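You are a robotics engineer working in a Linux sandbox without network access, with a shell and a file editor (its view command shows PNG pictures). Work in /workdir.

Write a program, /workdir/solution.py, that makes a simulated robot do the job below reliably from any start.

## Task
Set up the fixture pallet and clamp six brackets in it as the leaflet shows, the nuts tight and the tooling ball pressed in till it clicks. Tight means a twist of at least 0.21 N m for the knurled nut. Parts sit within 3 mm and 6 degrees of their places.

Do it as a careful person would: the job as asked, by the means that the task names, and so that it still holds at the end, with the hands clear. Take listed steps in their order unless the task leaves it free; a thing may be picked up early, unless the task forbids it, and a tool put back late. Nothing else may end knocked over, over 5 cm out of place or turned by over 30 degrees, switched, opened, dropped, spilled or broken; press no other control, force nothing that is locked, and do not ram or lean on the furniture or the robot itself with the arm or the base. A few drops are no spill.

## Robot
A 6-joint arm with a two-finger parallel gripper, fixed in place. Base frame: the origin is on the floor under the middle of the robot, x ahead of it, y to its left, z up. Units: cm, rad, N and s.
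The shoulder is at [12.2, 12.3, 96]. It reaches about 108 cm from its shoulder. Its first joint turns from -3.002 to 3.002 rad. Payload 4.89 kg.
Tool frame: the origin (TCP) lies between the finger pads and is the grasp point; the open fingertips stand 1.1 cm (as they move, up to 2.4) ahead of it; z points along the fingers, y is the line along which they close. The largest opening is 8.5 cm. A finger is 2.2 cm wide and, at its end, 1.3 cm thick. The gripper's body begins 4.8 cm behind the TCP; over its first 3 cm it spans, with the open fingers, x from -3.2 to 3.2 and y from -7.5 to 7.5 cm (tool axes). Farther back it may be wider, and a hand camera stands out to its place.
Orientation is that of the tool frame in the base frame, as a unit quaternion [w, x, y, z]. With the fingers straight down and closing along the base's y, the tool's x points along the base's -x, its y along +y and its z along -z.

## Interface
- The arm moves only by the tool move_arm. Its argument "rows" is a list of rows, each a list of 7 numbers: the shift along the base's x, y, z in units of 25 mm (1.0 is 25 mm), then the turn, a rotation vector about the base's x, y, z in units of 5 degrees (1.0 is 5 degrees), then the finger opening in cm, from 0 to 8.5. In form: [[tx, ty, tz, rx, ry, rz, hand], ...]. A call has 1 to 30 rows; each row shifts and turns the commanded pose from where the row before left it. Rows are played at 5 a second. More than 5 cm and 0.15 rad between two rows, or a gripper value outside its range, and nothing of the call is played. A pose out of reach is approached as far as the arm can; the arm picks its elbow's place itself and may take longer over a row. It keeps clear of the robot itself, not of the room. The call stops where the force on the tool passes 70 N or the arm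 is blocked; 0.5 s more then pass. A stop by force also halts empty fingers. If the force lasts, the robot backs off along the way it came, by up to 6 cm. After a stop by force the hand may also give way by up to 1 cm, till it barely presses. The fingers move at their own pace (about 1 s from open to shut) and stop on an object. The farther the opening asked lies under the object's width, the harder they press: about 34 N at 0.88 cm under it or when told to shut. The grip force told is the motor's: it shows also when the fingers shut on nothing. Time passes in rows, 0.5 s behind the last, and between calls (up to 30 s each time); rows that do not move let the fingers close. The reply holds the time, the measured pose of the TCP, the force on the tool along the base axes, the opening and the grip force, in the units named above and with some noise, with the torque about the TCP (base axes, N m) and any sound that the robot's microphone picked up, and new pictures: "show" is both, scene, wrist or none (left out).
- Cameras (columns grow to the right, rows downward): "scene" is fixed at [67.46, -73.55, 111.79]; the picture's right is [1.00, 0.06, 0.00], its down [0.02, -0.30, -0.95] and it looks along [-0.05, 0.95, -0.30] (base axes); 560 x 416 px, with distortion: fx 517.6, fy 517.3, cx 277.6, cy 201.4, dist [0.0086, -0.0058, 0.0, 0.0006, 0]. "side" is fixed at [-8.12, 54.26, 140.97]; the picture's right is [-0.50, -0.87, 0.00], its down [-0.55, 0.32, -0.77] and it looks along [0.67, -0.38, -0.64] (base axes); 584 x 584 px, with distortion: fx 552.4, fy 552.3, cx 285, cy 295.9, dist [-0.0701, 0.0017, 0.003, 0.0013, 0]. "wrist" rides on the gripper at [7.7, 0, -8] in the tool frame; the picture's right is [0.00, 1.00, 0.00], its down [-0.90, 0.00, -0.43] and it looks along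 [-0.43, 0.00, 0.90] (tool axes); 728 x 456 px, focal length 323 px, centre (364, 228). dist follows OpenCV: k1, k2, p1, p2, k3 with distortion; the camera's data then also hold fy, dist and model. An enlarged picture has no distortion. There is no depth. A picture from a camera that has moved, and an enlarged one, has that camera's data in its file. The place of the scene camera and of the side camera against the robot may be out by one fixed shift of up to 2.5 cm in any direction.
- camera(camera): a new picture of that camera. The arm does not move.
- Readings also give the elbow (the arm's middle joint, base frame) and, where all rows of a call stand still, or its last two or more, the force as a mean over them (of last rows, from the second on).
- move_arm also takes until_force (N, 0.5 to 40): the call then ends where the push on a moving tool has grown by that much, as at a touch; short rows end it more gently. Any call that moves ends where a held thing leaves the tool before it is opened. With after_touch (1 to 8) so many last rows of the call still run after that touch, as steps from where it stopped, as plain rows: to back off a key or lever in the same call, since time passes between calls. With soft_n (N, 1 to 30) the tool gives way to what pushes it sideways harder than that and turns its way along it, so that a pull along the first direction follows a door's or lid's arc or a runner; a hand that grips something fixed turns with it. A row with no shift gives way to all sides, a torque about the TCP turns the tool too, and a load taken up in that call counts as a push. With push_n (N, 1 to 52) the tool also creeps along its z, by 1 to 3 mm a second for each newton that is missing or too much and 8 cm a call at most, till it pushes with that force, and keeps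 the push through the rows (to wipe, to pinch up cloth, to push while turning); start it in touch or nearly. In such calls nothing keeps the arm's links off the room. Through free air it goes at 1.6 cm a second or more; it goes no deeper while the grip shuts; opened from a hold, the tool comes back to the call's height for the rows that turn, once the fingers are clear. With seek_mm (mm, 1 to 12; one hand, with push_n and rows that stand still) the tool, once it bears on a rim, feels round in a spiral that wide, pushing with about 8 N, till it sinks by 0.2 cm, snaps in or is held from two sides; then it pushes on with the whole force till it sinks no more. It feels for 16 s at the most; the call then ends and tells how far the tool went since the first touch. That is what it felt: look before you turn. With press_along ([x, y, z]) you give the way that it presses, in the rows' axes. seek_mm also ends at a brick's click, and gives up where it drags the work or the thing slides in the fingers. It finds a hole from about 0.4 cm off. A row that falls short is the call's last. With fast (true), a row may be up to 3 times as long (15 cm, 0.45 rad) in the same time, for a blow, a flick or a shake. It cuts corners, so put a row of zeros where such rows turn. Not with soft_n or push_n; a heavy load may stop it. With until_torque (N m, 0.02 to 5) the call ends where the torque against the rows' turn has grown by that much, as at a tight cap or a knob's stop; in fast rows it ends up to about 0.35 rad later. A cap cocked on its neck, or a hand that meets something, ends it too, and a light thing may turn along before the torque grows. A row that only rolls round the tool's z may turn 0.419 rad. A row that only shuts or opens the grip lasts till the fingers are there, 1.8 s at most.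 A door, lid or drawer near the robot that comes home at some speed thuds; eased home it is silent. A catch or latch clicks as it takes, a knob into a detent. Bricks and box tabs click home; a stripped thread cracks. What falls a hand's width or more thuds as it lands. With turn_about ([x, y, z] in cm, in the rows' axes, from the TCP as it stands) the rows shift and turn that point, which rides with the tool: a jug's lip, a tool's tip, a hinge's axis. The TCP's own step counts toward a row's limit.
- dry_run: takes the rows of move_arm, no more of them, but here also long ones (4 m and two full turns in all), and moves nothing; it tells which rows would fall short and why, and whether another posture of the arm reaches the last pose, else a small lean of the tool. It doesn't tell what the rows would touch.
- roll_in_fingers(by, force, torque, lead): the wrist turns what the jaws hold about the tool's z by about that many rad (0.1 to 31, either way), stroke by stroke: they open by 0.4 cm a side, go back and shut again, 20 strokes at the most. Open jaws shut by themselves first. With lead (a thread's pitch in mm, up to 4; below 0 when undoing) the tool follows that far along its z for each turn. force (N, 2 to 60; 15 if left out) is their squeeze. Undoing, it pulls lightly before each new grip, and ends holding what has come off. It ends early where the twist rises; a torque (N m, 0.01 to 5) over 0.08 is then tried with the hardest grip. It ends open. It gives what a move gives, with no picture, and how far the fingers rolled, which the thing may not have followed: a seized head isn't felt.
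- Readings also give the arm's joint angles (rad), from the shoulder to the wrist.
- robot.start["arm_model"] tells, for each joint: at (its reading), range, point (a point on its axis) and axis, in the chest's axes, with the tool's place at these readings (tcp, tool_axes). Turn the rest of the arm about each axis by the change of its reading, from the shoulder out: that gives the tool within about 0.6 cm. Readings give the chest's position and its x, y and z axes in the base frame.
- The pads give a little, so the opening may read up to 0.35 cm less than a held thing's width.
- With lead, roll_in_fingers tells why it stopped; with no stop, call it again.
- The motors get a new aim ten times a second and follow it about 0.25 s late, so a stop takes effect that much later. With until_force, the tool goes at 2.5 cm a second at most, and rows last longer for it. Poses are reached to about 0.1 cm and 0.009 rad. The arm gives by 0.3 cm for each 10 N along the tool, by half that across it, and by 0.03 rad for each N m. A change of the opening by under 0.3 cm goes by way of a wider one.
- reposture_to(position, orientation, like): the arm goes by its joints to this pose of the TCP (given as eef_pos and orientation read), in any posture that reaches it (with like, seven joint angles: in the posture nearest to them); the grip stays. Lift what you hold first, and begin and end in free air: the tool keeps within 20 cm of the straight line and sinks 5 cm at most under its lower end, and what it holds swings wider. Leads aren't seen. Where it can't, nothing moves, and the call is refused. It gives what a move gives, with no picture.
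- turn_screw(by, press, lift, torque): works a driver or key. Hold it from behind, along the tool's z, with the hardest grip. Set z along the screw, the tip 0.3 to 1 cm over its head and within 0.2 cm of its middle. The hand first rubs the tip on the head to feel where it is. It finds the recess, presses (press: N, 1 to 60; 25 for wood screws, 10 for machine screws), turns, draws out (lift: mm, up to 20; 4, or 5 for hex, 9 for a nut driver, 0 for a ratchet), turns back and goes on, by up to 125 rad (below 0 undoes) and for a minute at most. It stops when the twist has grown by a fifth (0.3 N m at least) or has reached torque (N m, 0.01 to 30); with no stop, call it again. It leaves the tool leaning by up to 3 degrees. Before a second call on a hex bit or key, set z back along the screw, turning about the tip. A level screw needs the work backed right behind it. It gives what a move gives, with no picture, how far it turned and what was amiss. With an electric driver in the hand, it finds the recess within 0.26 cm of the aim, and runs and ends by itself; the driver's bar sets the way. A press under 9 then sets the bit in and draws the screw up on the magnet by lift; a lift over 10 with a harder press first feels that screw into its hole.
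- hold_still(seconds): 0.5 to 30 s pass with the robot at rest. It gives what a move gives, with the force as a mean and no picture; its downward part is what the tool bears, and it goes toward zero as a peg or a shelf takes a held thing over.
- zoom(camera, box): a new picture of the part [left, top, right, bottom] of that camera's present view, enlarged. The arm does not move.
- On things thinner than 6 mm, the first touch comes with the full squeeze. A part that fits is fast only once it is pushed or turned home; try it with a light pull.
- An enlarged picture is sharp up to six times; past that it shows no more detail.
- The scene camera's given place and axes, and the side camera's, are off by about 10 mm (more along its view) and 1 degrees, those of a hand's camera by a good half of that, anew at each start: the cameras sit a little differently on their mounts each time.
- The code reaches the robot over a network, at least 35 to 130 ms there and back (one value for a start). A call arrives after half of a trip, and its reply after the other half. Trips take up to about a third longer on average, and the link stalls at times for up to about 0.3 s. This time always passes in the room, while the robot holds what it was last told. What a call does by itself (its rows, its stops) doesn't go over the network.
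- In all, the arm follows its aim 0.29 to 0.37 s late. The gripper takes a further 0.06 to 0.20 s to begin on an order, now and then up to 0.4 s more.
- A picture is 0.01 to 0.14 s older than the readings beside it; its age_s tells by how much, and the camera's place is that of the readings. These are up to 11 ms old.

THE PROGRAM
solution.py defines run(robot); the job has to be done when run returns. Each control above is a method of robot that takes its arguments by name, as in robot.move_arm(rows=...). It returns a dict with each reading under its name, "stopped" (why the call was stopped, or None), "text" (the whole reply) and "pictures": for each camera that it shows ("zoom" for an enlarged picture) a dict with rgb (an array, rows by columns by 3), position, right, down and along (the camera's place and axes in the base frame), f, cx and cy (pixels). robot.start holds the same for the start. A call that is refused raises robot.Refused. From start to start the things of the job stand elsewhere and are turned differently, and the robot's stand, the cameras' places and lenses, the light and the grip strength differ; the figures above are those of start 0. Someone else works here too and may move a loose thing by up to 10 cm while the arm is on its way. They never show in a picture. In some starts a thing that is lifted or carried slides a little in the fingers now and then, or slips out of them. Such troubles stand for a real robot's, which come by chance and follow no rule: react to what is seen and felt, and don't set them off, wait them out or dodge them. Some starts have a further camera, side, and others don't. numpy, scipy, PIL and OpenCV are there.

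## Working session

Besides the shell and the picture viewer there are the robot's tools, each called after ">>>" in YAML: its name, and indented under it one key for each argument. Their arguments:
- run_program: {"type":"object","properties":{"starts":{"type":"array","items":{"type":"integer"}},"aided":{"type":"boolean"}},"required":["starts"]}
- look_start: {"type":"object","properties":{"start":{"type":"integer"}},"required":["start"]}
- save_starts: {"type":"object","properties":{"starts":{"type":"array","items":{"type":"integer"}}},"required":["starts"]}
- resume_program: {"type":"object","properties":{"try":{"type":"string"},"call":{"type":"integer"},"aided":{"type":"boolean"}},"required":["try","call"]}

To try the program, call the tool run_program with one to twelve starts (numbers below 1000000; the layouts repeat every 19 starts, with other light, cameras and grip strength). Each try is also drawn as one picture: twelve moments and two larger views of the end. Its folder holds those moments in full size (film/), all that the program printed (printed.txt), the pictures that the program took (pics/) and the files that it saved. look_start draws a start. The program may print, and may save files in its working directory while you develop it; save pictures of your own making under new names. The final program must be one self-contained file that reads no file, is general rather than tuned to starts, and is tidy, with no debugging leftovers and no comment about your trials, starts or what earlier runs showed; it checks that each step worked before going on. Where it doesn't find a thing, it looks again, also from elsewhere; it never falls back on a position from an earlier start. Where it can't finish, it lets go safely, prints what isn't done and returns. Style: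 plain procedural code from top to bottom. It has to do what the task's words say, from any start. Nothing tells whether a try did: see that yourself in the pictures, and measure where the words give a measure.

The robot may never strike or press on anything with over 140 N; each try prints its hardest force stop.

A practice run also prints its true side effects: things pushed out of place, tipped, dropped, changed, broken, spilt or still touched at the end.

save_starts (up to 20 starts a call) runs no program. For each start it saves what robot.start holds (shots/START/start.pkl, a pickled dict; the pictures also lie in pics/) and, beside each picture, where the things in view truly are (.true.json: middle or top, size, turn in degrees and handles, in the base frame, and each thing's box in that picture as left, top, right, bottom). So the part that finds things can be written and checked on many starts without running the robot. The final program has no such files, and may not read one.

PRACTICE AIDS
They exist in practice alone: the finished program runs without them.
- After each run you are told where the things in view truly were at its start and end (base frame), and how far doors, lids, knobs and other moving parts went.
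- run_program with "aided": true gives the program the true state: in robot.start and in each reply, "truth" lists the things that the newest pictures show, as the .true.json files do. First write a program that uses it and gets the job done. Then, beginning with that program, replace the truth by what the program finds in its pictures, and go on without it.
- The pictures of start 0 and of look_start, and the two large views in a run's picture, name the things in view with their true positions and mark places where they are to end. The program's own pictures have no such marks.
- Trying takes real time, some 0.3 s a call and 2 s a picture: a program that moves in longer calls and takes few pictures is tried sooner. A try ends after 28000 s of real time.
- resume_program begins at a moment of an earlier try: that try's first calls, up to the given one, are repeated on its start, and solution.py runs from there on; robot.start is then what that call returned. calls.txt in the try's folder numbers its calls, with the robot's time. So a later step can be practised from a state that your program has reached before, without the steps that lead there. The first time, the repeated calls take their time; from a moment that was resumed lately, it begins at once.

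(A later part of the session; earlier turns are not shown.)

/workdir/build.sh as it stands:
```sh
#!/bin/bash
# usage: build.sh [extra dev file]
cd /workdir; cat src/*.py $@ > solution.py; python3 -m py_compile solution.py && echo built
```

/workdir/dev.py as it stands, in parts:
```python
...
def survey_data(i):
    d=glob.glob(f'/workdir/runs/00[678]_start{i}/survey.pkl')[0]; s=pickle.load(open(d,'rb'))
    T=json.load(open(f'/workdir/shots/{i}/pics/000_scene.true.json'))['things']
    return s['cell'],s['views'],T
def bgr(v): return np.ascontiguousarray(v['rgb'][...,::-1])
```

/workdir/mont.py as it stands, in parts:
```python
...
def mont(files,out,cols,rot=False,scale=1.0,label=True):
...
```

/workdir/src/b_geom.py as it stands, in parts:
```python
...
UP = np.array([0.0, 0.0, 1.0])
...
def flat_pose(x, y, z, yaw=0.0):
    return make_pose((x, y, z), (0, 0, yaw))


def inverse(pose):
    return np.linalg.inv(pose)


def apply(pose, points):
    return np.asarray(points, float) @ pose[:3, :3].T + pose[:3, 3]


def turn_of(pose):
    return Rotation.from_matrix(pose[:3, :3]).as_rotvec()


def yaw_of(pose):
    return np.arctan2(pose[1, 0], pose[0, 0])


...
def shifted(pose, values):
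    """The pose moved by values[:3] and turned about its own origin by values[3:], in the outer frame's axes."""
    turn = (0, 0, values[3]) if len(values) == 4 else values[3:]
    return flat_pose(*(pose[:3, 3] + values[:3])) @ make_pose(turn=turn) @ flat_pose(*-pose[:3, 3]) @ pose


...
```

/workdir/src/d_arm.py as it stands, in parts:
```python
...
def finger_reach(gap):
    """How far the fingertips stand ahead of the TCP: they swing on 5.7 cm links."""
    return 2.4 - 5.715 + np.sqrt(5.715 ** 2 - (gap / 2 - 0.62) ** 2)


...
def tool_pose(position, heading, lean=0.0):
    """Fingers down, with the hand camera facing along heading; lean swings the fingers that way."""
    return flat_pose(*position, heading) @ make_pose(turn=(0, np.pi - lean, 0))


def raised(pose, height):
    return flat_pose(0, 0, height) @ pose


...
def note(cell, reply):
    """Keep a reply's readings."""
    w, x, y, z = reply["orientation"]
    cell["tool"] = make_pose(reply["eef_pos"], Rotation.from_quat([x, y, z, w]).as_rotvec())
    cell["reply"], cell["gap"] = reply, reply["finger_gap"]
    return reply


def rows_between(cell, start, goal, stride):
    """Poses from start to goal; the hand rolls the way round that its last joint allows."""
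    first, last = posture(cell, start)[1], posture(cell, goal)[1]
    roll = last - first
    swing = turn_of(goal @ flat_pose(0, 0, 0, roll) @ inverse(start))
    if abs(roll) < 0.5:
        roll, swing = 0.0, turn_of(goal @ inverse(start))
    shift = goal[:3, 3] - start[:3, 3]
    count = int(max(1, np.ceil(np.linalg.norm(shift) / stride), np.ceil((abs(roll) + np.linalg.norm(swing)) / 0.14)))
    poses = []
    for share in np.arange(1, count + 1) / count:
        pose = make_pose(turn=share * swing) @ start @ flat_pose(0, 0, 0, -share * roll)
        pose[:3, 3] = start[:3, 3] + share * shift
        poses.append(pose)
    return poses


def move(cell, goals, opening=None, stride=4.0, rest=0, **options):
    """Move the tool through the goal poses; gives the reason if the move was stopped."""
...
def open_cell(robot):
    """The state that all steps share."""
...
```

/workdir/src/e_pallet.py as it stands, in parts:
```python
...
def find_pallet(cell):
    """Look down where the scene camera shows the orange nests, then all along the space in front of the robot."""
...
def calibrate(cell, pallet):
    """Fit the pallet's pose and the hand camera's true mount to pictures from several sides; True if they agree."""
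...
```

```bash
cd /workdir && cat src/e_pallet.py dev.py dev_survey.py mont.py
```

```text
# ---------------------------------------------------------------- colours

def colours(view):
    """Masks of the picture's colours."""
    if "colours" not in view:
        rgb = cv2.GaussianBlur(view["rgb"].astype(np.float32), (0, 0), 0.7)
        red, green, blue = (rgb[..., k] + 8 for k in range(3))
        top = rgb.max(2) + 8
        masks = {"green": (green - (red + blue) / 2 > 0.11 * green) & (green > 1.06 * red) & (green > 1.01 * blue),
                 "blue": (blue - red > 0.33 * blue) & (blue > 1.1 * green) & (top > 45),
                 "red": (red - green > 0.42 * red) & (green - blue < 0.2 * red) & (top > 35),
                 "orange": (red - blue > 0.48 * red) & (green - blue >= 0.2 * red) & (red > green) & (top > 45)}
        masks["grey"] = ~(masks["green"] | masks["blue"] | masks["red"] | masks["orange"])
        view["colours"] = masks
    return view["colours"]


def mask_at(view, mask, points):
    """A mask's values at points in the room; False outside the picture."""
    pixels = project(view, points)
    spots = np.rint(pixels).astype(int)
    return in_picture(view, pixels, 0) & mask[spots[..., 1].clip(0, mask.shape[0] - 1),
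                                              spots[..., 0].clip(0, mask.shape[1] - 1)]


def disc(radius):
    return cv2.getStructuringElement(cv2.MORPH_ELLIPSE, (2 * radius + 1, 2 * radius + 1))


# ---------------------------------------------------------------- finding the pallet and calibrating the camera

def spot_pallet(cell, view):
    """The pallet's pose in a picture taken from high above, or None."""
    eye, scale = view["pose"][:3, 3], 3
    ticks = np.arange(-70 * scale, 70 * scale) / scale
    ground = np.stack([*np.meshgrid(eye[0] + ticks, eye[1] + ticks), np.full((len(ticks),) * 2, BENCH_HEIGHT + 2.2)], -1)
    grey = mask_at(view, colours(view)["grey"], ground).astype(np.uint8)
    best = (0.6, None)
    for width in (2, 4):
        plates = cv2.morphologyEx(cv2.medianBlur(grey, 7), cv2.MORPH_OPEN, disc(width * scale))
        for contour in cv2.findContours(plates, cv2.RETR_EXTERNAL, cv2.CHAIN_APPROX_SIMPLE)[0]:
            (u, v), sides, angle = cv2.minAreaRect(contour)
            if not (26 < max(sides) / scale < 44 and 10 < min(sides) / scale < 19):
                continue
            middle = ground[int(v), int(u)]
            yaw = np.radians(angle if sides[0] > sides[1] else angle + 90)
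            if np.sin(bearing_of(cell, middle) - yaw) < 0:
                yaw += np.pi
            for size in (1.0, (PALLET[3] - PALLET[2]) * scale / min(sides)):
                pose = flat_pose(*(eye + size * (middle - eye)), yaw) @ flat_pose(*-MODELS["pallet"]["middle"])
                pose = search(view, MODELS["pallet"], pose, 4, np.radians(np.arange(-8, 9, 2)), 0.3)[1]
                pose = refine([view], MODELS["pallet"], pose, (2, 2, 3, 0.05), (1.2, 0.8, 0.6, 0.4, 0.3))
                best = max(best, (agreement(view, MODELS["pallet"], pose, 0.2), pose), key=lambda item: item[0])
    return best[1]


def find_pallet(cell):
    """Look down where the scene camera shows the orange nests, then all along the space in front of the robot."""
    scene = make_view(cell, cell["robot"].start["pictures"]["scene"], on_hand=False)
    rows, columns = np.nonzero(cv2.erode(colours(scene)["orange"].astype(np.uint8), disc(1)))
    places = [cell["tool"][:2, 3]] + [62 * np.array([np.cos(a), np.sin(a)]) for a in (0.4, 0.0, 0.8, -0.4, 1.2, -0.8)]
    if len(rows) > 30:
        places.insert(0, np.median(on_plane(scene, np.stack([columns, rows], 1), BENCH_HEIGHT + 1.2), 0)[:2])
    for place in places:
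        place = place * np.clip(np.hypot(*place) - 8, 48, 66) / np.hypot(*place)
        move(cell, [looking_at((*place, BENCH_HEIGHT), 52, bearing_of(cell, place), -CAMERA_PITCH)], OPEN, rest=1)
        pose = spot_pallet(cell, wide_view(cell))
        if pose is not None:
            return pose
    return None


def calibrate(cell, pallet):
    """Fit the pallet's pose and the hand camera's true mount to pictures from several sides; True if they agree."""
    model, views, marks, gaps = MODELS["pallet"], [], [], []
    corners = np.array(rectangle(-10, 10, -4, 6, 0) + [(x, 0, STUD_TOP) for x in STUDS])
    for x, distance, heading, lean, radius in ((0, 36, 0, -0.6, 12), (0, 30, 0, 0.35, 11), (4.8, 22, 1.3, 0, 9),
                                               (4.8, 19, 0, 0, 7), (-1, 22, -1.4, 0, 9)):
        point = apply(pallet, (x, 1.2, 2))
        move(cell, [looking_at(point, distance, yaw_of(pallet) + np.pi / 2 + heading, lean)], rest=2)
        view = close_view(cell, point, radius)
        pose = search(view, model, pallet, 2.5, np.radians([-2, -1, 0, 1, 2]), 0.2)[1]
        pose = refine([view], model, pose, (1, 1, 2, 0.02, 0.02, 0.02), (0.8, 0.6, 0.4, 0.3, 0.2, 0.1))
        gaps.append(cell["tool"][:3, 3] - view["tool"][:3, 3])
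        if agreement(view, model, pose, 0.08) > 0.55:
            views.append(view)
            marks.append(project(view, apply(pose, corners)))
    if len(views) < 4:
        return False

    def scene_of(values):
        mount = cell["mount"] @ make_pose(values[4:7], values[7:])
        return [(dict(view, pose=view["tool"] @ mount), shifted(pallet, values[:4])) for view in views]

    def misses(values):
        return np.concatenate([(project(view, apply(pose, corners)) - mark).ravel()
                               for (view, pose), mark in zip(scene_of(values), marks)])

    rough = least_squares(misses, np.zeros(10), loss="soft_l1").x
    values = rough + fit_edges(model, lambda v: scene_of(rough + v), [1, 1, 1, 0.05, 1, 1, 1, 0.03, 0.03, 0.03],
                               (0.25, 0.15, 0.1, 0.07, 0.07))
    fits = [agreement(view, model, pose, 0.08) for view, pose in scene_of(values)]
    cell["pallet"] = flat_pose(*np.mean(gaps, 0)) @ shifted(pallet, values[:4])
    cell["offset"] = cell["offset"] + np.mean(gaps, 0)
    cell["mount"] = cell["mount"] @ make_pose(values[4:7], values[7:])
    cell["bench"] = cell["pallet"][2, 3] + PALLET[4]
    cell["fits"] = fits
    return np.median(fits) > 0.65


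import json,cv2,numpy as np,glob,os
for _f in sorted(glob.glob('/workdir/src/*.py')): exec(compile(open(_f).read(),_f,'exec'))
np.set_printoptions(precision=3,suppress=True,linewidth=170)
def rawview(f):
    f=f[:-4] if f.endswith('.png') else f
    c=json.load(open(f+'.json')); P=np.eye(4)
    P[:3,:3]=Rotation.from_matrix(np.array([c['right'],c['down'],c['along']]).T).as_matrix(); P[:3,3]=c['position']
    return dict(rgb=np.ascontiguousarray(cv2.imread(f+'.png')[...,::-1]),pose=P,f=c['f'],centre=np.array([c['cx'],c['cy']])-.5,screens=[],name=f)
def draw(view,model,pose,im=None,col=(255,0,255),scale=1):
    if im is None: im=cv2.resize(np.ascontiguousarray(view['rgb'][...,::-1]),None,fx=scale,fy=scale,interpolation=cv2.INTER_CUBIC)
    pts,pix,n=seen_edges(view,model,pose)
    for p in pix: cv2.circle(im,tuple((((p+.5)*scale-.5)*16).astype(int)),14,col,-1,cv2.LINE_AA,4)
    return im
def edge_report(model,scene,reach=0.15):
    """per fixed edge: shift that would fit best"""
    for k,(P,T) in enumerate(model['edges']):
        circle=np.linalg.norm(T.mean(0))<0.1; c=P.mean(0)
        def sc(v): return scene
        A=[];b=[];w=[]
        m=dict(model,edges=[(P,T)],rods=[],balls=[])
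        for view,pose in scene:
            pts,pix,n=seen_edges(view,m,pose)
            if not len(pts): continue
            off,cl=match_edges(view,pix,n,max(2,reach*pixels_per_cm(view,pose)))
            ds=[np.tile(e,(len(pts),1)) for e in np.eye(3)]+([unit(pts-c)] if circle else [])
            A.append(np.stack([np.sum((project(view,apply(pose,pts+1e-3*d))-pix)*n,1)/1e-3 for d in ds],1)); b.append(off); w.append(cl)
        if not A: continue
        A=np.vstack(A);b=np.concatenate(b);w=np.concatenate(w); x=np.zeros(A.shape[1])
        for s in (6,3,2,1,1,.7):
            ww=w/(1+((A@x-b)/s)**2)**2; x=np.linalg.solve(A.T@(A*ww[:,None])+np.eye(len(x))*5,A.T@(ww*b))
        print(k,'circle' if circle else 'line',c,('r %.3f'%np.linalg.norm(P[0]-c)) if circle else T[0],'->',c+x[:3],('r %.3f'%(np.linalg.norm(P[0]-c)+x[3])) if circle else '','n %d inl %.2f'%(len(b),ww.mean()))
def bundle(build,dims,scene_of,spread,reaches,dimspread=None,verbose=True,x0=None):
    """like fit_edges, with the model's dimensions free. dims: dict"""
    names=list(dims); d0=np.array([dims[k] for k in names],float); nd=len(names)
    sp=np.r_[[ (dimspread or {}).get(k,0.3) for k in names],spread]; x=np.zeros(len(sp))
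    if x0 is not None: x[nd:]=x0
    B=lambda x: build(**dict(zip(names,d0+x[:nd])))
    def allp(m,view,pose):
        eye=apply(inverse(pose),view['pose'][:3,3]); e=outline(m,eye); return np.vstack([a[0] for a in e])
    for reach in reaches:
        m=B(x); M=[]
        for view,pose in scene_of(x[nd:]):
            pts,pix,n=seen_edges(view,m,pose); A=allp(m,view,pose)
            from scipy.spatial import cKDTree
            idx=cKDTree(A).query(pts)[1]
            rp=max(2,reach*pixels_per_cm(view,pose)); off,cl=match_edges(view,pix,n,rp)
            M.append((idx,pix+off[:,None]*n,n,cl,np.full(len(pts),rp),pts,len(A)))
        def res(x,m=None):
            return np.concatenate([np.sum((project(view,apply(pose,k[5] if m is None else allp(m,view,pose)[k[0]]))-k[1])*k[2],1) for (view,pose),k in zip(scene_of(x[nd:]),M)])
        r=res(x); J=[]
        for j,e in enumerate(np.eye(len(x))):
            J.append((res(x+1e-6*e,B(x+1e-6*e) if j<nd else None)-r)/1e-6)
        J=np.stack(J,1); cl=np.concatenate([k[3] for k in M]); sc=.3*np.concatenate([k[4] for k in M]); ch=np.zeros(len(x))
        for wd in (2.5,1.5,1,1):
            w=cl/(1+((r+J@ch)/(wd*sc))**2)**2/(3*sc)**2
            H=J.T@(J*w[:,None])+np.diag(sp**-2.); ch=-np.linalg.solve(H,J.T@(w*r)+x/sp**2)
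        x=x+ch
    sd=np.sqrt(np.diag(np.linalg.inv(H)))
    if verbose: print({k:'%.3f+-%.3f'%(v,s) for k,v,s in zip(names,d0+x[:nd],sd)},'median miss px %.2f'%np.median(np.abs(r[cl>.5])))
    return B(x),x[nd:]
import pickle,mont
def survey_data(i):
    d=glob.glob(f'/workdir/runs/00[678]_start{i}/survey.pkl')[0]; s=pickle.load(open(d,'rb'))
    T=json.load(open(f'/workdir/shots/{i}/pics/000_scene.true.json'))['things']
    return s['cell'],s['views'],T
def bgr(v): return np.ascontiguousarray(v['rgb'][...,::-1])

import pickle
def slim(v): return {k:v[k] for k in ('rgb','f','pose','screens','centre','tool') if k in v}
def run(robot):
    import builtins; log=open('log.txt','w'); print=lambda *a: builtins.print(*a,file=log,flush=True)
    np.set_printoptions(precision=3,suppress=True,linewidth=150)
    cell=open_cell(robot)
    print('post',posture(cell,cell['tool']),robot.start['joint angles'][6],cell['arm'])
    P=find_pallet(cell); print('rough',P[:3,3],np.degrees(yaw_of(P)))
    ok=calibrate(cell,P); P=cell['pallet']
    d=inverse(CAMERA_MOUNT)@cell['mount']
    print(ok,np.round(cell['fits'],2),P[:3,3],np.degrees(yaw_of(P)),d[:3,3],turn_of(d),cell['offset'])
    print('post',posture(cell,cell['tool']),cell['reply']['joint angles'][6])
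    V=[]
    h=yaw_of(P)+np.pi/2
    for x,y,z,lean in [(-33,2,33,-CAMERA_PITCH),(-33,8,36,0),(0,14,38,-0.2),(30,10,36,0),(30,2,33,-CAMERA_PITCH),(0,2,33,-CAMERA_PITCH)]:
        goal=looking_at(apply(P,(x,y,-2.2)),z,h,lean)
        s=move(cell,[goal],OPEN,rest=2)
        print(s,posture(cell,goal),cell['tool'][:3,3]-goal[:3,3],turn_of(cell['tool']@inverse(goal)))
        V.append(slim(wide_view(cell)))
    pickle.dump(dict(cell={k:v for k,v in cell.items() if k not in('robot','reply','lens')},views=V),open('survey.pkl','wb'))
import sys,cv2,numpy as np
def mont(files,out,cols,rot=False,scale=1.0,label=True):
    ims=[]
    for f in files:
        im=cv2.imread(f) if isinstance(f,str) else f
        if rot: im=np.ascontiguousarray(im[::-1,::-1])
        if scale!=1: im=cv2.resize(im,None,fx=scale,fy=scale,interpolation=cv2.INTER_AREA if scale<1 else cv2.INTER_CUBIC)
        if label and isinstance(f,str): cv2.putText(im,f.split('/')[-1][:-4],(3,14),0,0.5,(255,0,255),1)
        ims.append(im)
    H=max(i.shape[0] for i in ims); W=max(i.shape[1] for i in ims)
    rows=-(-len(ims)//cols)
    o=np.zeros((H*rows,W*cols,3),np.uint8)
    for k,im in enumerate(ims): o[k//cols*H:k//cols*H+im.shape[0],k%cols*W:k%cols*W+im.shape[1]]=im
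    cv2.imwrite(out,o)
if __name__=='__main__':
    a=sys.argv[1:]
    mont(a[4:],a[0],int(a[1]),a[2]=='r',float(a[3]))
```

View /workdir/start0/pics/000_side.png

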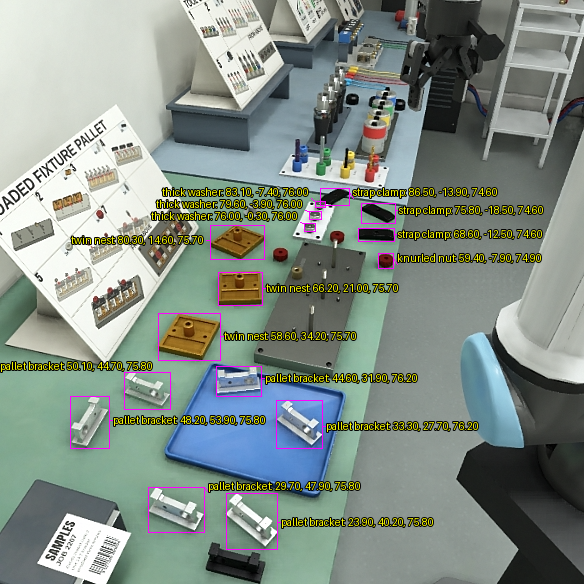

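```bash
cd /workdir && cat > t5.py <<'E'
from dev import *
import sys
i=int(sys.argv[1])
cell,V,T=survey_data(i)
mont.mont([bgr(v)[::-1,::-1].copy() for v in V],'m.png',2)
P=cell['pallet']
for t in T: print(t)
E
python3 t5.py 0 | cut -c1-220; ls runs/004_start0/pics | head -80
```

```text
{'name': 'twin nest', 'centre': [58.6, 34.2, 75.7], 'size': [8.4, 7.8, 3.4], 'yaw': 135.0, 'tilt': 0, 'foot_top_z': [74.0, 77.4], 'box': [238, 207, 290, 232]}
{'name': 'pallet bracket', 'centre': [29.7, 47.9, 75.8], 'size': [2.4, 6.6, 3.6], 'yaw': 128.0, 'tilt': 0, 'foot_top_z': [74.0, 77.6], 'box': [137, 188, 166, 208]}
{'name': 'pallet bracket', 'centre': [33.3, 27.7, 76.2], 'size': [2.4, 6.6, 3.6], 'yaw': 109.0, 'tilt': 0, 'foot_top_z': [74.4, 78.0], 'box': [124, 213, 157, 235]}
{'name': 'strap clamp', 'centre': [68.6, -12.5, 74.6], 'size': [7.6, 2.8, 1.2], 'yaw': 57.0, 'tilt': 0, 'foot_top_z': [74.0, 75.2], 'box': [288, 319, 337, 356]}
{'name': 'thick washer', 'centre': [76.0, -0.3, 76.0], 'size': [2.4, 2.3, 0.6], 'yaw': -45.0, 'tilt': 0, 'foot_top_z': [75.7, 76.3], 'box': [352, 280, 369, 291]}
{'name': 'twin nest', 'centre': [66.2, 21.0, 75.7], 'size': [8.4, 7.8, 3.4], 'yaw': -26.0, 'tilt': 0, 'foot_top_z': [74.0, 77.4], 'box': [268, 228, 326, 256]}
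{'name': 'pallet bracket', 'centre': [44.6, 31.9, 76.2], 'size': [2.4, 6.6, 3.6], 'yaw': 158.0, 'tilt': 0, 'foot_top_z': [74.4, 78.0], 'box': [185, 205, 211, 229]}
{'name': 'pallet bracket', 'centre': [23.9, 40.2, 75.8], 'size': [2.4, 6.6, 3.6], 'yaw': 111.0, 'tilt': 0, 'foot_top_z': [74.0, 77.6], 'box': [103, 197, 132, 217]}
{'name': 'strap clamp', 'centre': [86.5, -13.9, 74.6], 'size': [7.6, 2.8, 1.2], 'yaw': -73.0, 'tilt': 0, 'foot_top_z': [74.0, 75.2], 'box': [429, 326, 482, 366]}
{'name': 'thick washer', 'centre': [79.6, -3.9, 76.0], 'size': [2.4, 2.3, 0.6], 'yaw': -45.0, 'tilt': 0, 'foot_top_z': [75.7, 76.3], 'box': [379, 291, 396, 302]}
{'name': 'twin nest', 'centre': [80.3, 14.6, 75.7], 'size': [8.4, 7.8, 3.4], 'yaw': 117.0, 'tilt': 0, 'foot_top_z': [74.0, 77.4], 'box': [345, 240, 408, 272]}
{'name': 'pallet bracket', 'centre': [48.2, 53.9, 75.8], 'size': [2.4, 6.6, 3.6], 'yaw': 47.0, 'tilt': 0, 'foot_top_z': [74.0, 77.6], 'box': [218, 182, 239, 201]}
{'name': 'pallet bracket', 'centre': [50.1, 44.7, 75.8], 'size': [2.4, 6.6, 3.6], 'yaw': 128.0, 'tilt': 0, 'foot_top_z': [74.0, 77.6], 'box': [217, 192, 246, 213]}
{'name': 'strap clamp', 'centre': [75.8, -18.5, 74.6], 'size': [7.6, 2.8, 1.2], 'yaw': -165.0, 'tilt': 0, 'foot_top_z': [74.0, 75.2], 'box': [339, 350, 408, 379]}
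{'name': 'thick washer', 'centre': [83.1, -7.4, 76.0], 'size': [2.4, 2.3, 0.6], 'yaw': -45.0, 'tilt': 0, 'foot_top_z': [75.7, 76.3], 'box': [408, 303, 426, 315]}
{'name': 'knurled nut', 'centre': [59.4, -7.9, 74.9], 'size': [3.0, 3.0, 1.8], 'yaw': 163.0, 'tilt': 0, 'foot_top_z': [74.0, 75.8], 'box': [235, 304, 257, 324]}
000_scene.json
000_scene.png
000_side.json
000_side.png
000_wrist.json
000_wrist.png
002_zoom.json
002_zoom.png
005_zoom.json
005_zoom.png
007_zoom.json
007_zoom.png
010_zoom.json
010_zoom.png
012_zoom.json
012_zoom.png
015_zoom.json
015_zoom.png
017_zoom.json
017_zoom.png
020_zoom.json
020_zoom.png
022_zoom.json
022_zoom.png
025_zoom.json
025_zoom.png
027_zoom.json
027_zoom.png
030_zoom.json
030_zoom.png
032_zoom.json
032_zoom.png
035_zoom.json
035_zoom.png
037_zoom.json
037_zoom.png
```

View /workdir/m.png

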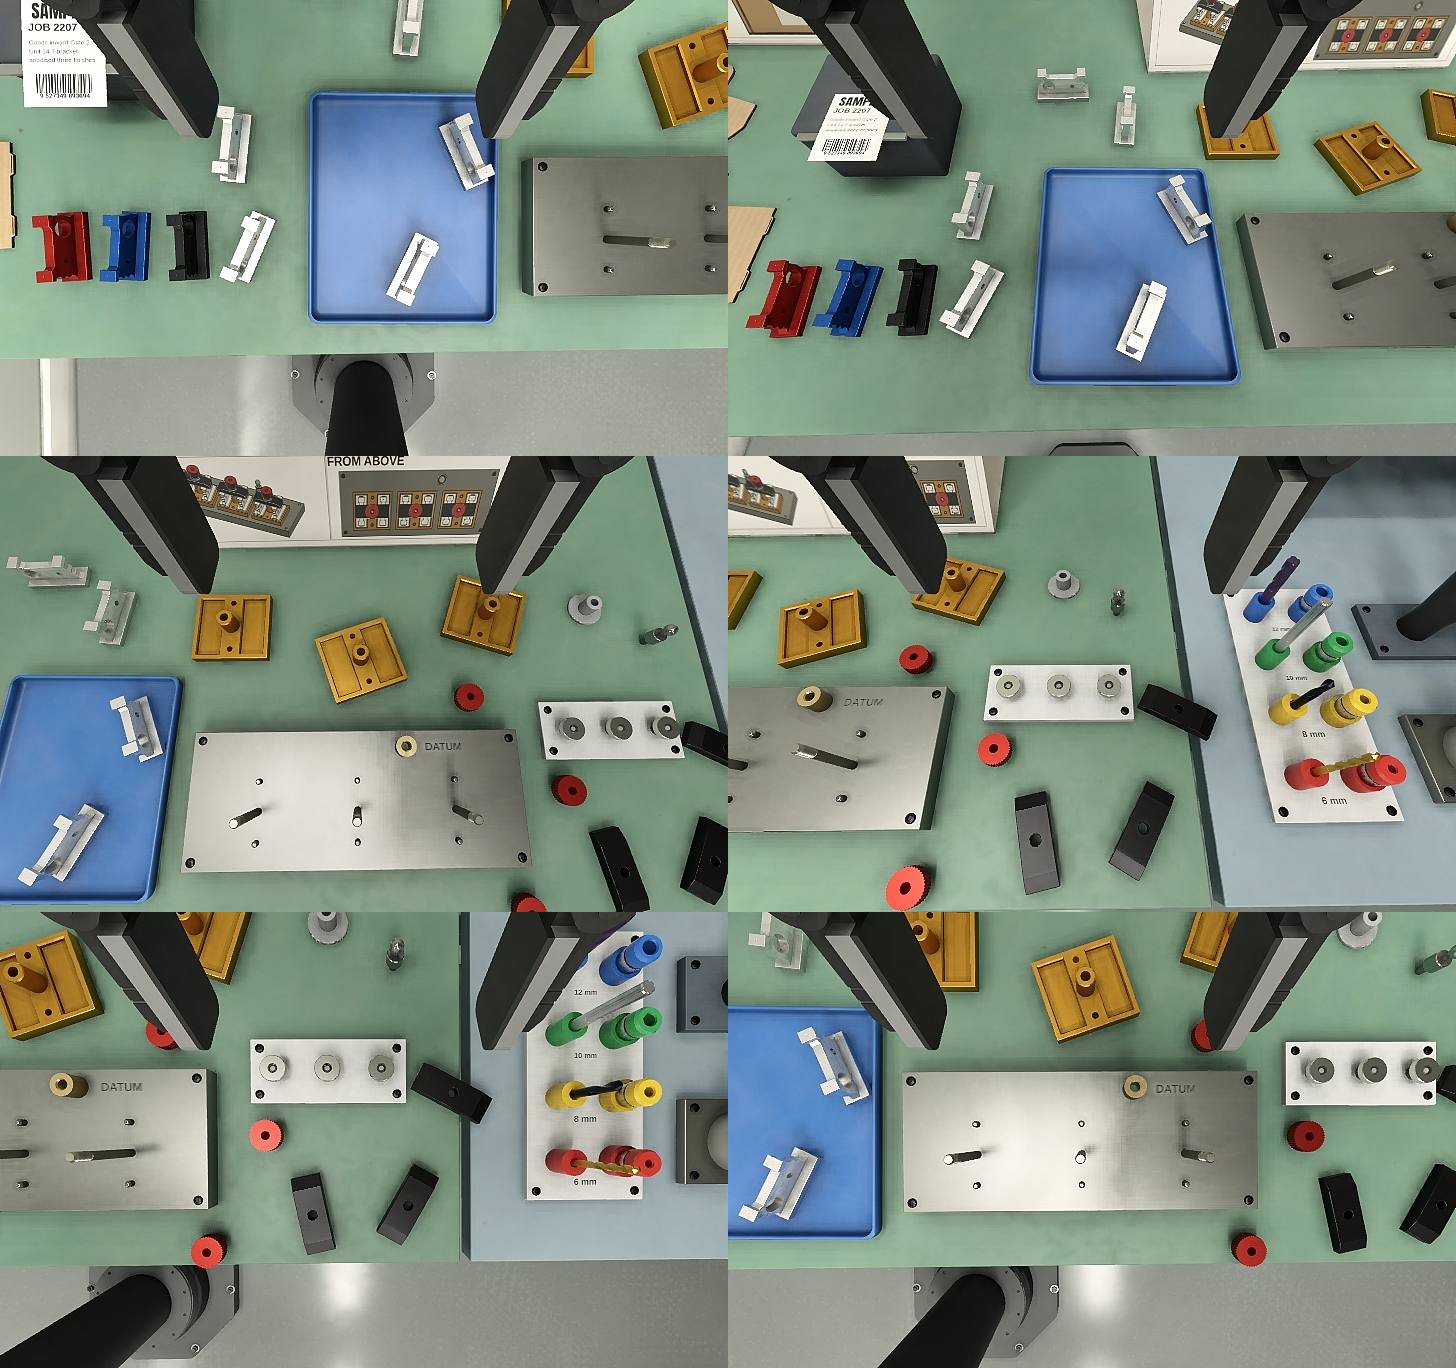

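```bash
cd /workdir && cat > dev_m1.py <<'E'

import pickle,builtins
LOG=open('log.txt','w')
def log(*a): builtins.print(*a,file=LOG,flush=True)
np.set_printoptions(precision=3,suppress=True,linewidth=150)
def err(a,b): return np.r_[a[:3,3]-b[:3,3],np.degrees(turn_of(a@inverse(b)))]
def settle(cell, goal, tolerance=0.04, tries=4):
    for k in range(tries):
        miss, twist = goal[:3, 3] - cell["tool"][:3, 3], turn_of(goal @ inverse(cell["tool"]))
        log('   settle',k,miss,np.degrees(twist))
        if np.linalg.norm(miss) < tolerance and np.linalg.norm(twist) < 0.005: break
        move(cell, [shifted(cell["aim"], np.r_[miss, twist])], rest=1)
def run(robot):
    cell=open_cell(robot)
    P=find_pallet(cell); ok=calibrate(cell,P); P=cell['pallet']
    pickle.dump({k:v for k,v in cell.items() if k not in('robot','reply')},open('cell.pkl','wb'))
    log(ok,P[:3,3],np.degrees(yaw_of(P)))
    h=yaw_of(P)+np.pi/2
    for gap in (0,3,6):
        top=tool_pose(apply(P,(-4.8,0.5,0))+UP*(finger_reach(gap)+1.0),h+np.pi/2)
        move(cell,[raised(top,10)],gap,rest=2)
        move(cell,[top],gap,rest=2)
        settle(cell,top)
        log('before',cell['reply']['wrist_force'],cell['gap'])
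        s=move(cell,[raised(cell['aim'],-1.5)],stride=0.1,until_force=3)
        log('touch',gap,s,cell['tool'][2,3]-P[2,3],finger_reach(gap),cell['reply']['wrist_force'],cell['reply']['text'])
        move(cell,[raised(cell['aim'],10)])
    # small step response
    g=tool_pose(apply(P,(0,0,14)),h); move(cell,[g],3,rest=2)
    for d in [(0.03,0,0)]*6+[(-0.03,0,0)]*6+[(0,0.03,0)]*6+[(0,-0.03,0)]*6:
        move(cell,[flat_pose(*d)@cell['aim']],rest=1); log('step',err(cell['aim'],g)[:3],err(cell['tool'],g))
    for k in range(6):
        move(cell,[raised(cell['aim'],-0.7)],rest=1); log('down',err(cell['tool'],cell['aim']))
    for k in range(3):
        note(cell,robot.hold_still(seconds=1)); log('still',err(cell['tool'],cell['aim']))
    log(cell['reply'].keys())
E
./build.sh dev_m1.py
```

```text
built
```

>>> run_program:
  starts: [0]

```text
start 0: the program ran to its end; ended at 118 s after 75 calls; force stops 0; side effects: none; picture: runs/009_start0/film.png
truly, at the start (base frame, cm): twin nest middle [58.6, 34.2, 75.7], turned 135.0 degrees; pallet bracket middle [29.7, 47.9, 75.8], turned 128.0 degrees; pallet bracket middle [33.3, 27.7, 76.2], turned 109.0 degrees; strap clamp middle [68.6, -12.5, 74.6], turned 57.0 degrees; thick washer middle [76.0, -0.3, 76.0], turned -45.0 degrees; twin nest middle [66.2, 21.0, 75.7], turned -26.0 degrees; pallet bracket middle [44.6, 31.9, 76.2], turned 158.0 degrees; pallet bracket middle [23.9, 40.2, 75.8], turned 111.0 degrees; strap clamp middle [86.5, -13.9, 74.6], turned -73.0 degrees; thick washer middle [79.6, -3.9, 76.0], turned -45.0 degrees; twin nest middle [80.3, 14.6, 75.7], turned 117.0 degrees; pallet bracket middle [48.2, 53.9, 75.8], turned 47.0 degrees; pallet bracket middle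 [50.1, 44.7, 75.8], turned 128.0 degrees; strap clamp middle [75.8, -18.5, 74.6], turned -165.0 degrees; thick washer middle [83.1, -7.4, 76.0], turned -45.0 degrees; knurled nut middle [59.4, -7.9, 74.9], turned 163.0 degrees
truly, at the end (base frame, cm): twin nest middle [58.6, 34.2, 75.7], turned 135.0 degrees; pallet bracket middle [29.7, 47.9, 75.8], turned 128.0 degrees; pallet bracket middle [33.3, 27.7, 76.2], turned 109.0 degrees; strap clamp middle [68.6, -12.5, 74.6], turned 57.0 degrees; thick washer middle [76.0, -0.3, 76.0], turned -45.0 degrees; twin nest middle [66.2, 21.0, 75.7], turned -26.0 degrees; pallet bracket middle [44.6, 31.9, 76.2], turned 158.0 degrees; pallet bracket middle [23.9, 40.2, 75.8], turned 111.0 degrees; strap clamp middle [86.5, -13.9, 74.6], turned -73.0 degrees; thick washer middle [79.6, -3.9, 76.0], turned -45.0 degrees; twin nest middle [80.3, 14.6, 75.7], turned 117.0 degrees; pallet bracket middle [48.2, 53.9, 75.8], turned 47.0 degrees; pallet bracket middle [50.1, 44.7, 75.8], turned 128.0 degrees; strap clamp middle [75.8, -18.5, 74.6], turned -165.0 degrees; thick washer middle [83.1, -7.4, 76.0], turned -45.0 degrees; knurled nut middle [59.4, -7.9, 74.9], turned 163.0 degrees
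```

```bash
cd /workdir && cat runs/009_start0/log.txt | cut -c1-600
```

```text
True [54.663 10.133 76.22 ] -45.002283796004306
   settle 0 [-0.837  0.341 -0.214] [ -0.219   0.091 -50.046]
   settle 1 [-0.497  2.691 -0.184] [ -3.496   1.703 -44.756]
   settle 2 [-0.077  4.551 -0.124] [ -6.466   3.059 -40.471]
   settle 3 [-0.077  4.541 -0.134] [ -6.466   3.059 -40.471]
before [0.2, -0.7, -0.1] 0.02
touch 0 stopped in row 10: the force on the tool changed by as much as was asked; the commanded pose now lies on the row's line, as far along as the tool got 2.769964562751994 2.3662696644324144 [-0.3, -0.1, 0.9] time_s: 54.2
eef_pos: [51.68, 9.34, 78.99]
orientation: [-0.061, 0.997, -0.038, 0.003]
wrist_force: [-0.3, -0.1, 0.9]
wrist_torque: [-0.02, -0.01, 0.0]
finger_gap: 0.02
grip_force: 27.2
joint angles: [-0.155, 0.316, 0.0, 2.271, 2.58, 1.449, 3.063]
elbow: [19.15, -1.47, 136.53]
joints allow a turn about the tool's z of: [0.0, -6.109]
chest position: [0.01, -0.0, 96.0]
chest axes: [[1.0, 0.0, 0.0], [0.0, 1.0, 0.0], [0.0, 0.0, 1.0]]
stopped in row 10: the force on the tool changed by as much as was asked; the commanded pose now lies on the row's line, as far along as the tool got
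   settle 0 [-0.057  4.771  0.572] [ -6.849   3.344 -40.005]
   settle 1 [-0.067  4.871  0.582] [ -6.849   3.344 -40.005]
   settle 2 [-0.037  4.971  0.582] [ -7.169   3.476 -39.656]
   settle 3 [-0.037  4.951  0.582] [ -7.169   3.476 -39.656]
before [-1.3, 0.1, 0.0] 3.03
touch 3 stopped in row 5: the force on the tool changed by as much as was asked; the commanded pose now lies on the row's line, as far along as the tool got 2.6199645627520027 2.331842037811931 [0.5, 0.4, 0.0] time_s: 65.3
eef_pos: [51.61, 8.85, 78.84]
orientation: [-0.068, 0.997, -0.046, 0.004]
wrist_force: [0.5, 0.4, 0.0]
wrist_torque: [0.02, -0.02, 0.02]
finger_gap: 3.03
grip_force: 0.1
joint angles: [-0.175, 0.316, 0.0, 2.278, 2.585, 1.436, 3.058]
elbow: [19.07, -1.59, 136.24]
joints allow a turn about the tool's z of: [0.0, -6.109]
chest position: [0.01, -0.0, 96.0]
chest axes: [[1.0, 0.0, 0.0], [0.0, 1.0, 0.0], [0.0, 0.0, 1.0]]
stopped in row 5: the force on the tool changed by as much as was asked; the commanded pose now lies on the row's line, as far along as the tool got
   settle 0 [0.313 5.141 0.281] [ -7.602   3.656 -39.185]
   settle 1 [0.313 5.261 0.271] [ -7.602   3.656 -39.185]
   settle 2 [0.313 5.261 0.271] [ -7.602   3.656 -39.185]
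   settle 3 [0.313 5.261 0.271] [ -7.602   3.656 -39.185]
before [0.2, 0.1, 0.4] 5.97
touch 6 stopped in row 5: the force on the tool changed by as much as was asked; the commanded pose now lies on the row's line, as far along as the tool got 2.3099645627520005 1.8808468992070968 [-1.3, -1.1, 0.1] time_s: 76.1
eef_pos: [51.3, 8.62, 78.53]
orientation: [-0.071, 0.996, -0.055, 0.004]
wrist_force: [-1.3, -1.1, 0.1]
wrist_torque: [-0.01, -0.01, 0.01]
finger_gap: 5.97
grip_force: 1.0
joint angles: [-0.187, 0.318, 0.0, 2.292, 2.599, 1.428, 3.065]
elbow: [19.17, -2.11, 136.7]
joints allow a turn about the tool's z of: [0.0, -6.109]
chest position: [0.01, -0.0, 96.0]
chest axes: [[1.0, 0.0, 0.0], [0.0, 1.0, 0.0], [0.0, 0.0, 1.0]]
stopped in row 5: the force on the tool changed by as much as was asked; the commanded pose now lies on the row's line, as far along as the tool got
step [0.03 0.   0.  ] [ -3.243  -1.633  -1.62    3.679 -10.375 128.373]
step [0.06 0.   0.  ] [ -3.243  -1.633  -1.62    3.679 -10.375 128.373]
step [0.09 0.   0.  ] [ -3.243  -1.633  -1.62    3.679 -10.375 128.373]
step [0.12 0.   0.  ] [ -3.243  -1.633  -1.62    3.679 -10.375 128.373]
step [0.15 0.   0.  ] [ -3.163  -1.623  -1.62    3.679 -10.375 128.373]
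step [0.18 0.   0.  ] [ -3.163  -1.623  -1.62    3.679 -10.375 128.373]
step [0.15 0.   0.  ] [ -3.163  -1.613  -1.53    3.679 -10.375 128.373]
step [0.12 0.   0.  ] [ -3.163  -1.613  -1.54    3.679 -10.375 128.373]
step [0.09 0.   0.  ] [ -3.163  -1.613  -1.54    3.679 -10.375 128.373]
step [0.06 0.   0.  ] [ -3.263  -1.633  -1.58    3.679 -10.375 128.373]
step [0.03 0.   0.  ] [ -3.263  -1.633  -1.58    3.679 -10.375 128.373]
step [0. 0. 0.] [ -3.263  -1.633  -1.58    3.679 -10.375 128.373]
step [0.   0.03 0.  ] [ -3.263  -1.633  -1.58    3.679 -10.375 128.373]
step [0.   0.06 0.  ] [ -3.373  -1.633  -1.55    3.679 -10.375 128.373]
step [0.   0.09 0.  ] [ -3.373  -1.623  -1.56    3.679 -10.375 128.373]
step [0.   0.12 0.  ] [ -3.373  -1.523  -1.57    3.679 -10.375 128.373]
step [0.   0.15 0.  ] [ -3.373  -1.533  -1.57    3.679 -10.375 128.373]
step [0.   0.18 0.  ] [ -3.373  -1.533  -1.57    3.679 -10.375 128.373]
step [0.   0.15 0.  ] [ -3.373  -1.533  -1.57    3.679 -10.375 128.373]
step [0.   0.12 0.  ] [ -3.353  -1.633  -1.54    3.679 -10.375 128.373]
step [0.   0.09 0.  ] [ -3.353  -1.633  -1.54    3.679 -10.375 128.373]
step [0.   0.06 0.  ] [ -3.353  -1.633  -1.54    3.679 -10.375 128.373]
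step [0.   0.03 0.  ] [ -3.353  -1.633  -1.54    3.679 -10.375 128.373]
step [0. 0. 0.] [ -3.353  -1.633  -1.54    3.679 -10.375 128.373]
down [ -3.363  -1.643  -1.6     3.679 -10.375 128.373]
down [ -3.353  -1.653  -1.58    3.679 -10.375 128.373]
down [ -3.333  -1.633  -1.6     3.679 -10.375 128.373]
down [ -3.353  -1.653  -1.55    3.679 -10.375 128.373]
down [ -3.333  -1.643  -1.62    3.679 -10.375 128.373]
down [ -3.343  -1.643  -1.61    3.679 -10.375 128.373]
still [ -3.343  -1.643  -1.61    3.679 -10.375 128.373]
still [ -3.343  -1.643  -1.61    3.679 -10.375 128.373]
still [ -3.343  -1.643  -1.61    3.679 -10.375 128.373]
dict_keys(['stopped', 'text', 'time_s', 'eef_pos', 'orientation', 'wrist_force', 'mean force', 'wrist_torque', 'finger_gap', 'grip_force', 'joint angles', 'elbow', 'chest position', 'chest axes', 'pictures'])
```

```bash
cd /workdir && python3 - <<'E'
s=open('src/d_arm.py').read()
s=s.replace("swing = turn_of(goal @ flat_pose(0, 0, 0, roll) @ inverse(start))","swing = turn_of(goal @ flat_pose(0, 0, 0, -roll) @ inverse(start))")
s=s.replace("start @ flat_pose(0, 0, 0, -share * roll)","start @ flat_pose(0, 0, 0, share * roll)")
open('src/d_arm.py','w').write(s)
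s=open('dev_m1.py').read()
s=s.replace("""move(cell, [shifted(cell["aim"], np.r_[miss, twist])], rest=1)""","""cell["aim"]=cell["tool"]; move(cell, [goal], rest=1)""")
s=s.replace(",cell['reply']['text'])",")").replace("log('touch',gap,s,","log('touch',gap,bool(s),")
s=s.replace("    log(cell['reply'].keys())","""    rs=np.random.RandomState(0)
    for k in range(6):
        g=tool_pose(apply(P,(rs.uniform(-10,10),0,12)),h+rs.uniform(-1.6,1.6)); move(cell,[g],3,rest=1); settle(cell,g,0.03,6); log('final',err(cell['tool'],g))
        move(cell,[raised(g,-2)],rest=1,stride=1); log('down2',err(cell['tool'],cell['aim']))""")
open('dev_m1.py','w').write(s)
E
./build.sh dev_m1.py
```

```text
built
```

>>> run_program:
  starts: [0]

```text
start 0: the program ran to its end; ended at 162 s after 115 calls; force stops 0; side effects: none; picture: runs/010_start0/film.png
truly, at the start (base frame, cm): twin nest middle [58.6, 34.2, 75.7], turned 135.0 degrees; pallet bracket middle [29.7, 47.9, 75.8], turned 128.0 degrees; pallet bracket middle [33.3, 27.7, 76.2], turned 109.0 degrees; strap clamp middle [68.6, -12.5, 74.6], turned 57.0 degrees; thick washer middle [76.0, -0.3, 76.0], turned -45.0 degrees; twin nest middle [66.2, 21.0, 75.7], turned -26.0 degrees; pallet bracket middle [44.6, 31.9, 76.2], turned 158.0 degrees; pallet bracket middle [23.9, 40.2, 75.8], turned 111.0 degrees; strap clamp middle [86.5, -13.9, 74.6], turned -73.0 degrees; thick washer middle [79.6, -3.9, 76.0], turned -45.0 degrees; twin nest middle [80.3, 14.6, 75.7], turned 117.0 degrees; pallet bracket middle [48.2, 53.9, 75.8], turned 47.0 degrees; pallet bracket middle [50.1, 44.7, 75.8], turned 128.0 degrees; strap clamp middle [75.8, -18.5, 74.6], turned -165.0 degrees; thick washer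 middle [83.1, -7.4, 76.0], turned -45.0 degrees; knurled nut middle [59.4, -7.9, 74.9], turned 163.0 degrees
truly, at the end (base frame, cm): twin nest middle [58.6, 34.2, 75.7], turned 135.0 degrees; pallet bracket middle [29.7, 47.9, 75.8], turned 128.0 degrees; pallet bracket middle [33.3, 27.7, 76.2], turned 109.0 degrees; strap clamp middle [68.6, -12.5, 74.6], turned 57.0 degrees; thick washer middle [76.0, -0.3, 76.0], turned -45.0 degrees; twin nest middle [66.2, 21.0, 75.7], turned -26.0 degrees; pallet bracket middle [44.6, 31.9, 76.2], turned 158.0 degrees; pallet bracket middle [23.9, 40.2, 75.8], turned 111.0 degrees; strap clamp middle [86.5, -13.9, 74.6], turned -73.0 degrees; thick washer middle [79.6, -3.9, 76.0], turned -45.0 degrees; twin nest middle [80.3, 14.6, 75.7], turned 117.0 degrees; pallet bracket middle [48.2, 53.9, 75.8], turned 47.0 degrees; pallet bracket middle [50.1, 44.7, 75.8], turned 128.0 degrees; strap clamp middle [75.8, -18.5, 74.6], turned -165.0 degrees; thick washer middle [83.1, -7.4, 76.0], turned -45.0 degrees; knurled nut middle [59.4, -7.9, 74.9], turned 163.0 degrees
```

```bash
cd /workdir && cat runs/010_start0/log.txt | cut -c1-200
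```

```text
True [54.67  10.131 76.214] -45.07383506497805
   settle 0 [0.004 0.073 0.111] [ 0.106 -0.044 -0.046]
   settle 1 [ 0.004 -0.017  0.011] [ 0.106 -0.044 -0.046]
before [0.4, 0.0, -0.6] 0.0
touch 0 True 2.3655211101272045 2.3662696644324144 [0.0, -0.8, 0.3]
   settle 0 [ 0.004  0.043 -0.314] [ 0.     0.    -0.046]
   settle 1 [ 0.034 -0.057  0.056] [ 0.106 -0.044 -0.046]
   settle 2 [-0.086  0.043  0.056] [-0.511 -0.036 -0.046]
   settle 3 [0.024 0.043 0.066] [ 0.     0.    -0.046]
before [-0.2, -1.1, -0.5] 2.99
touch 3 True 2.3455211101272084 2.331842037811931 [-1.2, 0.3, -0.7]
   settle 0 [-0.016 -0.107  0.165] [0.    0.    0.571]
   settle 1 [-0.016 -0.007 -0.045] [0.   0.   0.06]
   settle 2 [-0.016  0.113 -0.035] [0.   0.   0.06]
   settle 3 [ 0.004  0.003 -0.025] [-0.     0.    -0.513]
before [0.1, 0.5, -0.3] 6.01
touch 6 True 1.8755211101272096 1.8808468992070968 [0.5, -0.1, -0.6]
step [0.03 0.   0.  ] [-0.03   0.029  0.026 -0.193  0.168  0.102]
step [0.06 0.   0.  ] [ 0.06   0.029  0.126 -0.193  0.168  0.102]
step [0.09 0.   0.  ] [ 0.06   0.029  0.126 -0.193  0.168  0.102]
step [0.12 0.   0.  ] [ 0.06   0.029  0.126 -0.193  0.168  0.102]
step [0.15 0.   0.  ] [ 0.18   0.039  0.036 -0.193  0.168  0.102]
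step [0.18 0.   0.  ] [ 0.18   0.039  0.046 -0.193  0.168  0.102]
step [0.15 0.   0.  ] [ 0.18   0.039  0.046 -0.193  0.168  0.102]
step [0.12 0.   0.  ] [ 0.18   0.039  0.046 -0.193  0.168  0.102]
step [0.09 0.   0.  ] [ 0.15   0.049 -0.064 -0.193  0.168  0.102]
step [0.06 0.   0.  ] [ 0.06   0.019 -0.064 -0.193  0.168  0.102]
step [0.03 0.   0.  ] [ 0.06   0.149 -0.054 -0.193  0.168  0.102]
step [0. 0. 0.] [-0.03   0.059  0.026 -0.193  0.168  0.102]
step [0.   0.03 0.  ] [-0.02   0.149  0.016 -0.193  0.168  0.102]
step [0.   0.06 0.  ] [-0.02   0.139  0.016 -0.193  0.168  0.102]
step [0.   0.09 0.  ] [ 0.06   0.229  0.036 -0.193  0.168  0.102]
step [0.   0.12 0.  ] [ 0.06   0.229  0.036 -0.193  0.168  0.102]
step [0.   0.15 0.  ] [ 0.06   0.229  0.036 -0.193  0.168  0.102]
step [0.   0.18 0.  ] [ 0.06   0.229  0.036 -0.193  0.168  0.102]
step [0.   0.15 0.  ] [ 0.06   0.229  0.036 -0.193  0.168  0.102]
step [0.   0.12 0.  ] [ 0.06   0.119  0.026 -0.193  0.168  0.102]
step [0.   0.09 0.  ] [ 0.06   0.129  0.026 -0.193  0.168  0.102]
step [0.   0.06 0.  ] [ 0.06   0.129  0.026 -0.193  0.168  0.102]
step [0.   0.03 0.  ] [ 0.06   0.129  0.026 -0.193  0.168  0.102]
step [0. 0. 0.] [ 0.06   0.129  0.026 -0.193  0.168  0.102]
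down [ 0.06   0.059 -0.004 -0.193  0.168  0.102]
down [ 0.07   0.069  0.076 -0.193  0.168  0.102]
down [ 0.02   0.039  0.096 -0.193  0.168  0.102]
down [ 0.05   0.059  0.066 -0.193  0.168  0.102]
down [-0.03   0.039  0.036 -0.193  0.168  0.102]
down [-0.04   0.049  0.026 -0.193  0.168  0.102]
still [-0.04   0.049  0.026 -0.193  0.168  0.102]
still [-0.04   0.049  0.026 -0.193  0.168  0.102]
still [-0.04   0.049  0.026 -0.193  0.168  0.102]
   settle 0 [ 0.139 -0.07  -0.046] [ 0.085  0.077 -0.028]
   settle 1 [ 0.019  0.02  -0.056] [0.085 0.077 0.057]
   settle 2 [-0.091  0.02   0.044] [0.085 0.077 0.057]
   settle 3 [0.019 0.02  0.054] [ 0.223 -0.417  0.057]
   settle 4 [-0.101  0.01   0.044] [-0.401  0.101  0.057]
   settle 5 [-0.001 -0.05  -0.056] [0.085 0.077 0.057]
final [-0.009 -0.04  -0.004 -0.085 -0.077 -0.057]
down2 [-0.089 -0.02   0.006 -0.085 -0.077 -0.057]
   settle 0 [ 0.101  0.056 -0.006] [ 0.205  0.102 -0.18 ]
   settle 1 [-0.069 -0.054 -0.006] [ 0.205  0.103 -0.231]
   settle 2 [0.021 0.086 0.004] [-0.308 -0.41   0.282]
   settle 3 [ 0.021 -0.064  0.014] [ 0.051  0.154 -0.18 ]
   settle 4 [-0.079 -0.064 -0.006] [ 0.051  0.154 -0.077]
   settle 5 [0.021 0.046 0.024] [ 0.051  0.154 -0.077]
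final [-0.011 -0.046 -0.024 -0.154  0.307 -0.435]
down2 [ 0.019 -0.026  0.026 -0.     0.256 -0.435]
   settle 0 [ 0.042 -0.068  0.004] [-0.119 -0.227  0.067]
   settle 1 [ 0.042  0.042 -0.006] [-0.119 -0.227  0.227]
   settle 2 [-0.068  0.022  0.004] [-0.119 -0.227  0.227]
   settle 3 [-0.058 -0.088  0.004] [ 0.304  0.361 -0.346]
   settle 4 [ 0.012  0.032 -0.016] [ 0.041 -0.253  0.067]
   settle 5 [ 0.022  0.032 -0.016] [ 0.052  0.32  -0.026]
final [-0.012 -0.022  0.016 -0.041  0.253  0.026]
down2 [-0.152  0.008  0.016 -0.041  0.253  0.026]
   settle 0 [-0.022 -0.085  0.114] [ 0.098 -0.06   0.257]
   settle 1 [ 0.088  0.085 -0.076] [ 0.098 -0.06  -0.314]
   settle 2 [ 0.018 -0.005 -0.016] [-0.218 -0.135  0.196]
   settle 3 [ 0.018 -0.005 -0.016] [-0.218 -0.135  0.196]
   settle 4 [ 0.028 -0.015 -0.016] [ 0.24   0.39  -0.314]
   settle 5 [-0.112  0.085 -0.016] [ 0.255 -0.023  0.099]
final [-0.028  0.015 -0.094  0.218  0.135 -0.196]
down2 [-0.078 -0.025 -0.144  0.218  0.135 -0.196]
   settle 0 [-0.031 -0.105  0.064] [-0.159  0.201  0.014]
   settle 1 [ 0.029  0.075 -0.026] [-0.07   0.336 -0.098]
   settle 2 [ 0.029 -0.055 -0.026] [-0.065 -0.248  0.014]
   settle 3 [0.029 0.065 0.054] [-0.065 -0.248  0.014]
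   settle 4 [-0.081 -0.065  0.034] [ 0.402  0.318 -0.098]
   settle 5 [ 0.009  0.075 -0.056] [-0.182  0.313 -0.098]
final [-0.029  0.035 -0.074  0.065  0.248  0.098]
down2 [-0.099  0.045 -0.064  0.065  0.248  0.098]
   settle 0 [ 0.21  -0.08   0.154] [-0.055 -0.152  0.53 ]
   settle 1 [-0.13   0.    -0.076] [ 0.049 -0.104  0.066]
   settle 2 [-0.04   0.    -0.076] [ 0.049 -0.104 -0.447]
   settle 3 [0.06  0.    0.044] [-0.055 -0.152  0.066]
   settle 4 [-0.05   0.     0.014] [-0.055 -0.152  0.066]
   settle 5 [ 0.07   0.01  -0.076] [0.47  0.347 0.066]
final [-0.02  -0.    -0.104  0.104  0.049 -0.066]
down2 [ 0.01  -0.09  -0.114  0.104  0.049 -0.066]
```

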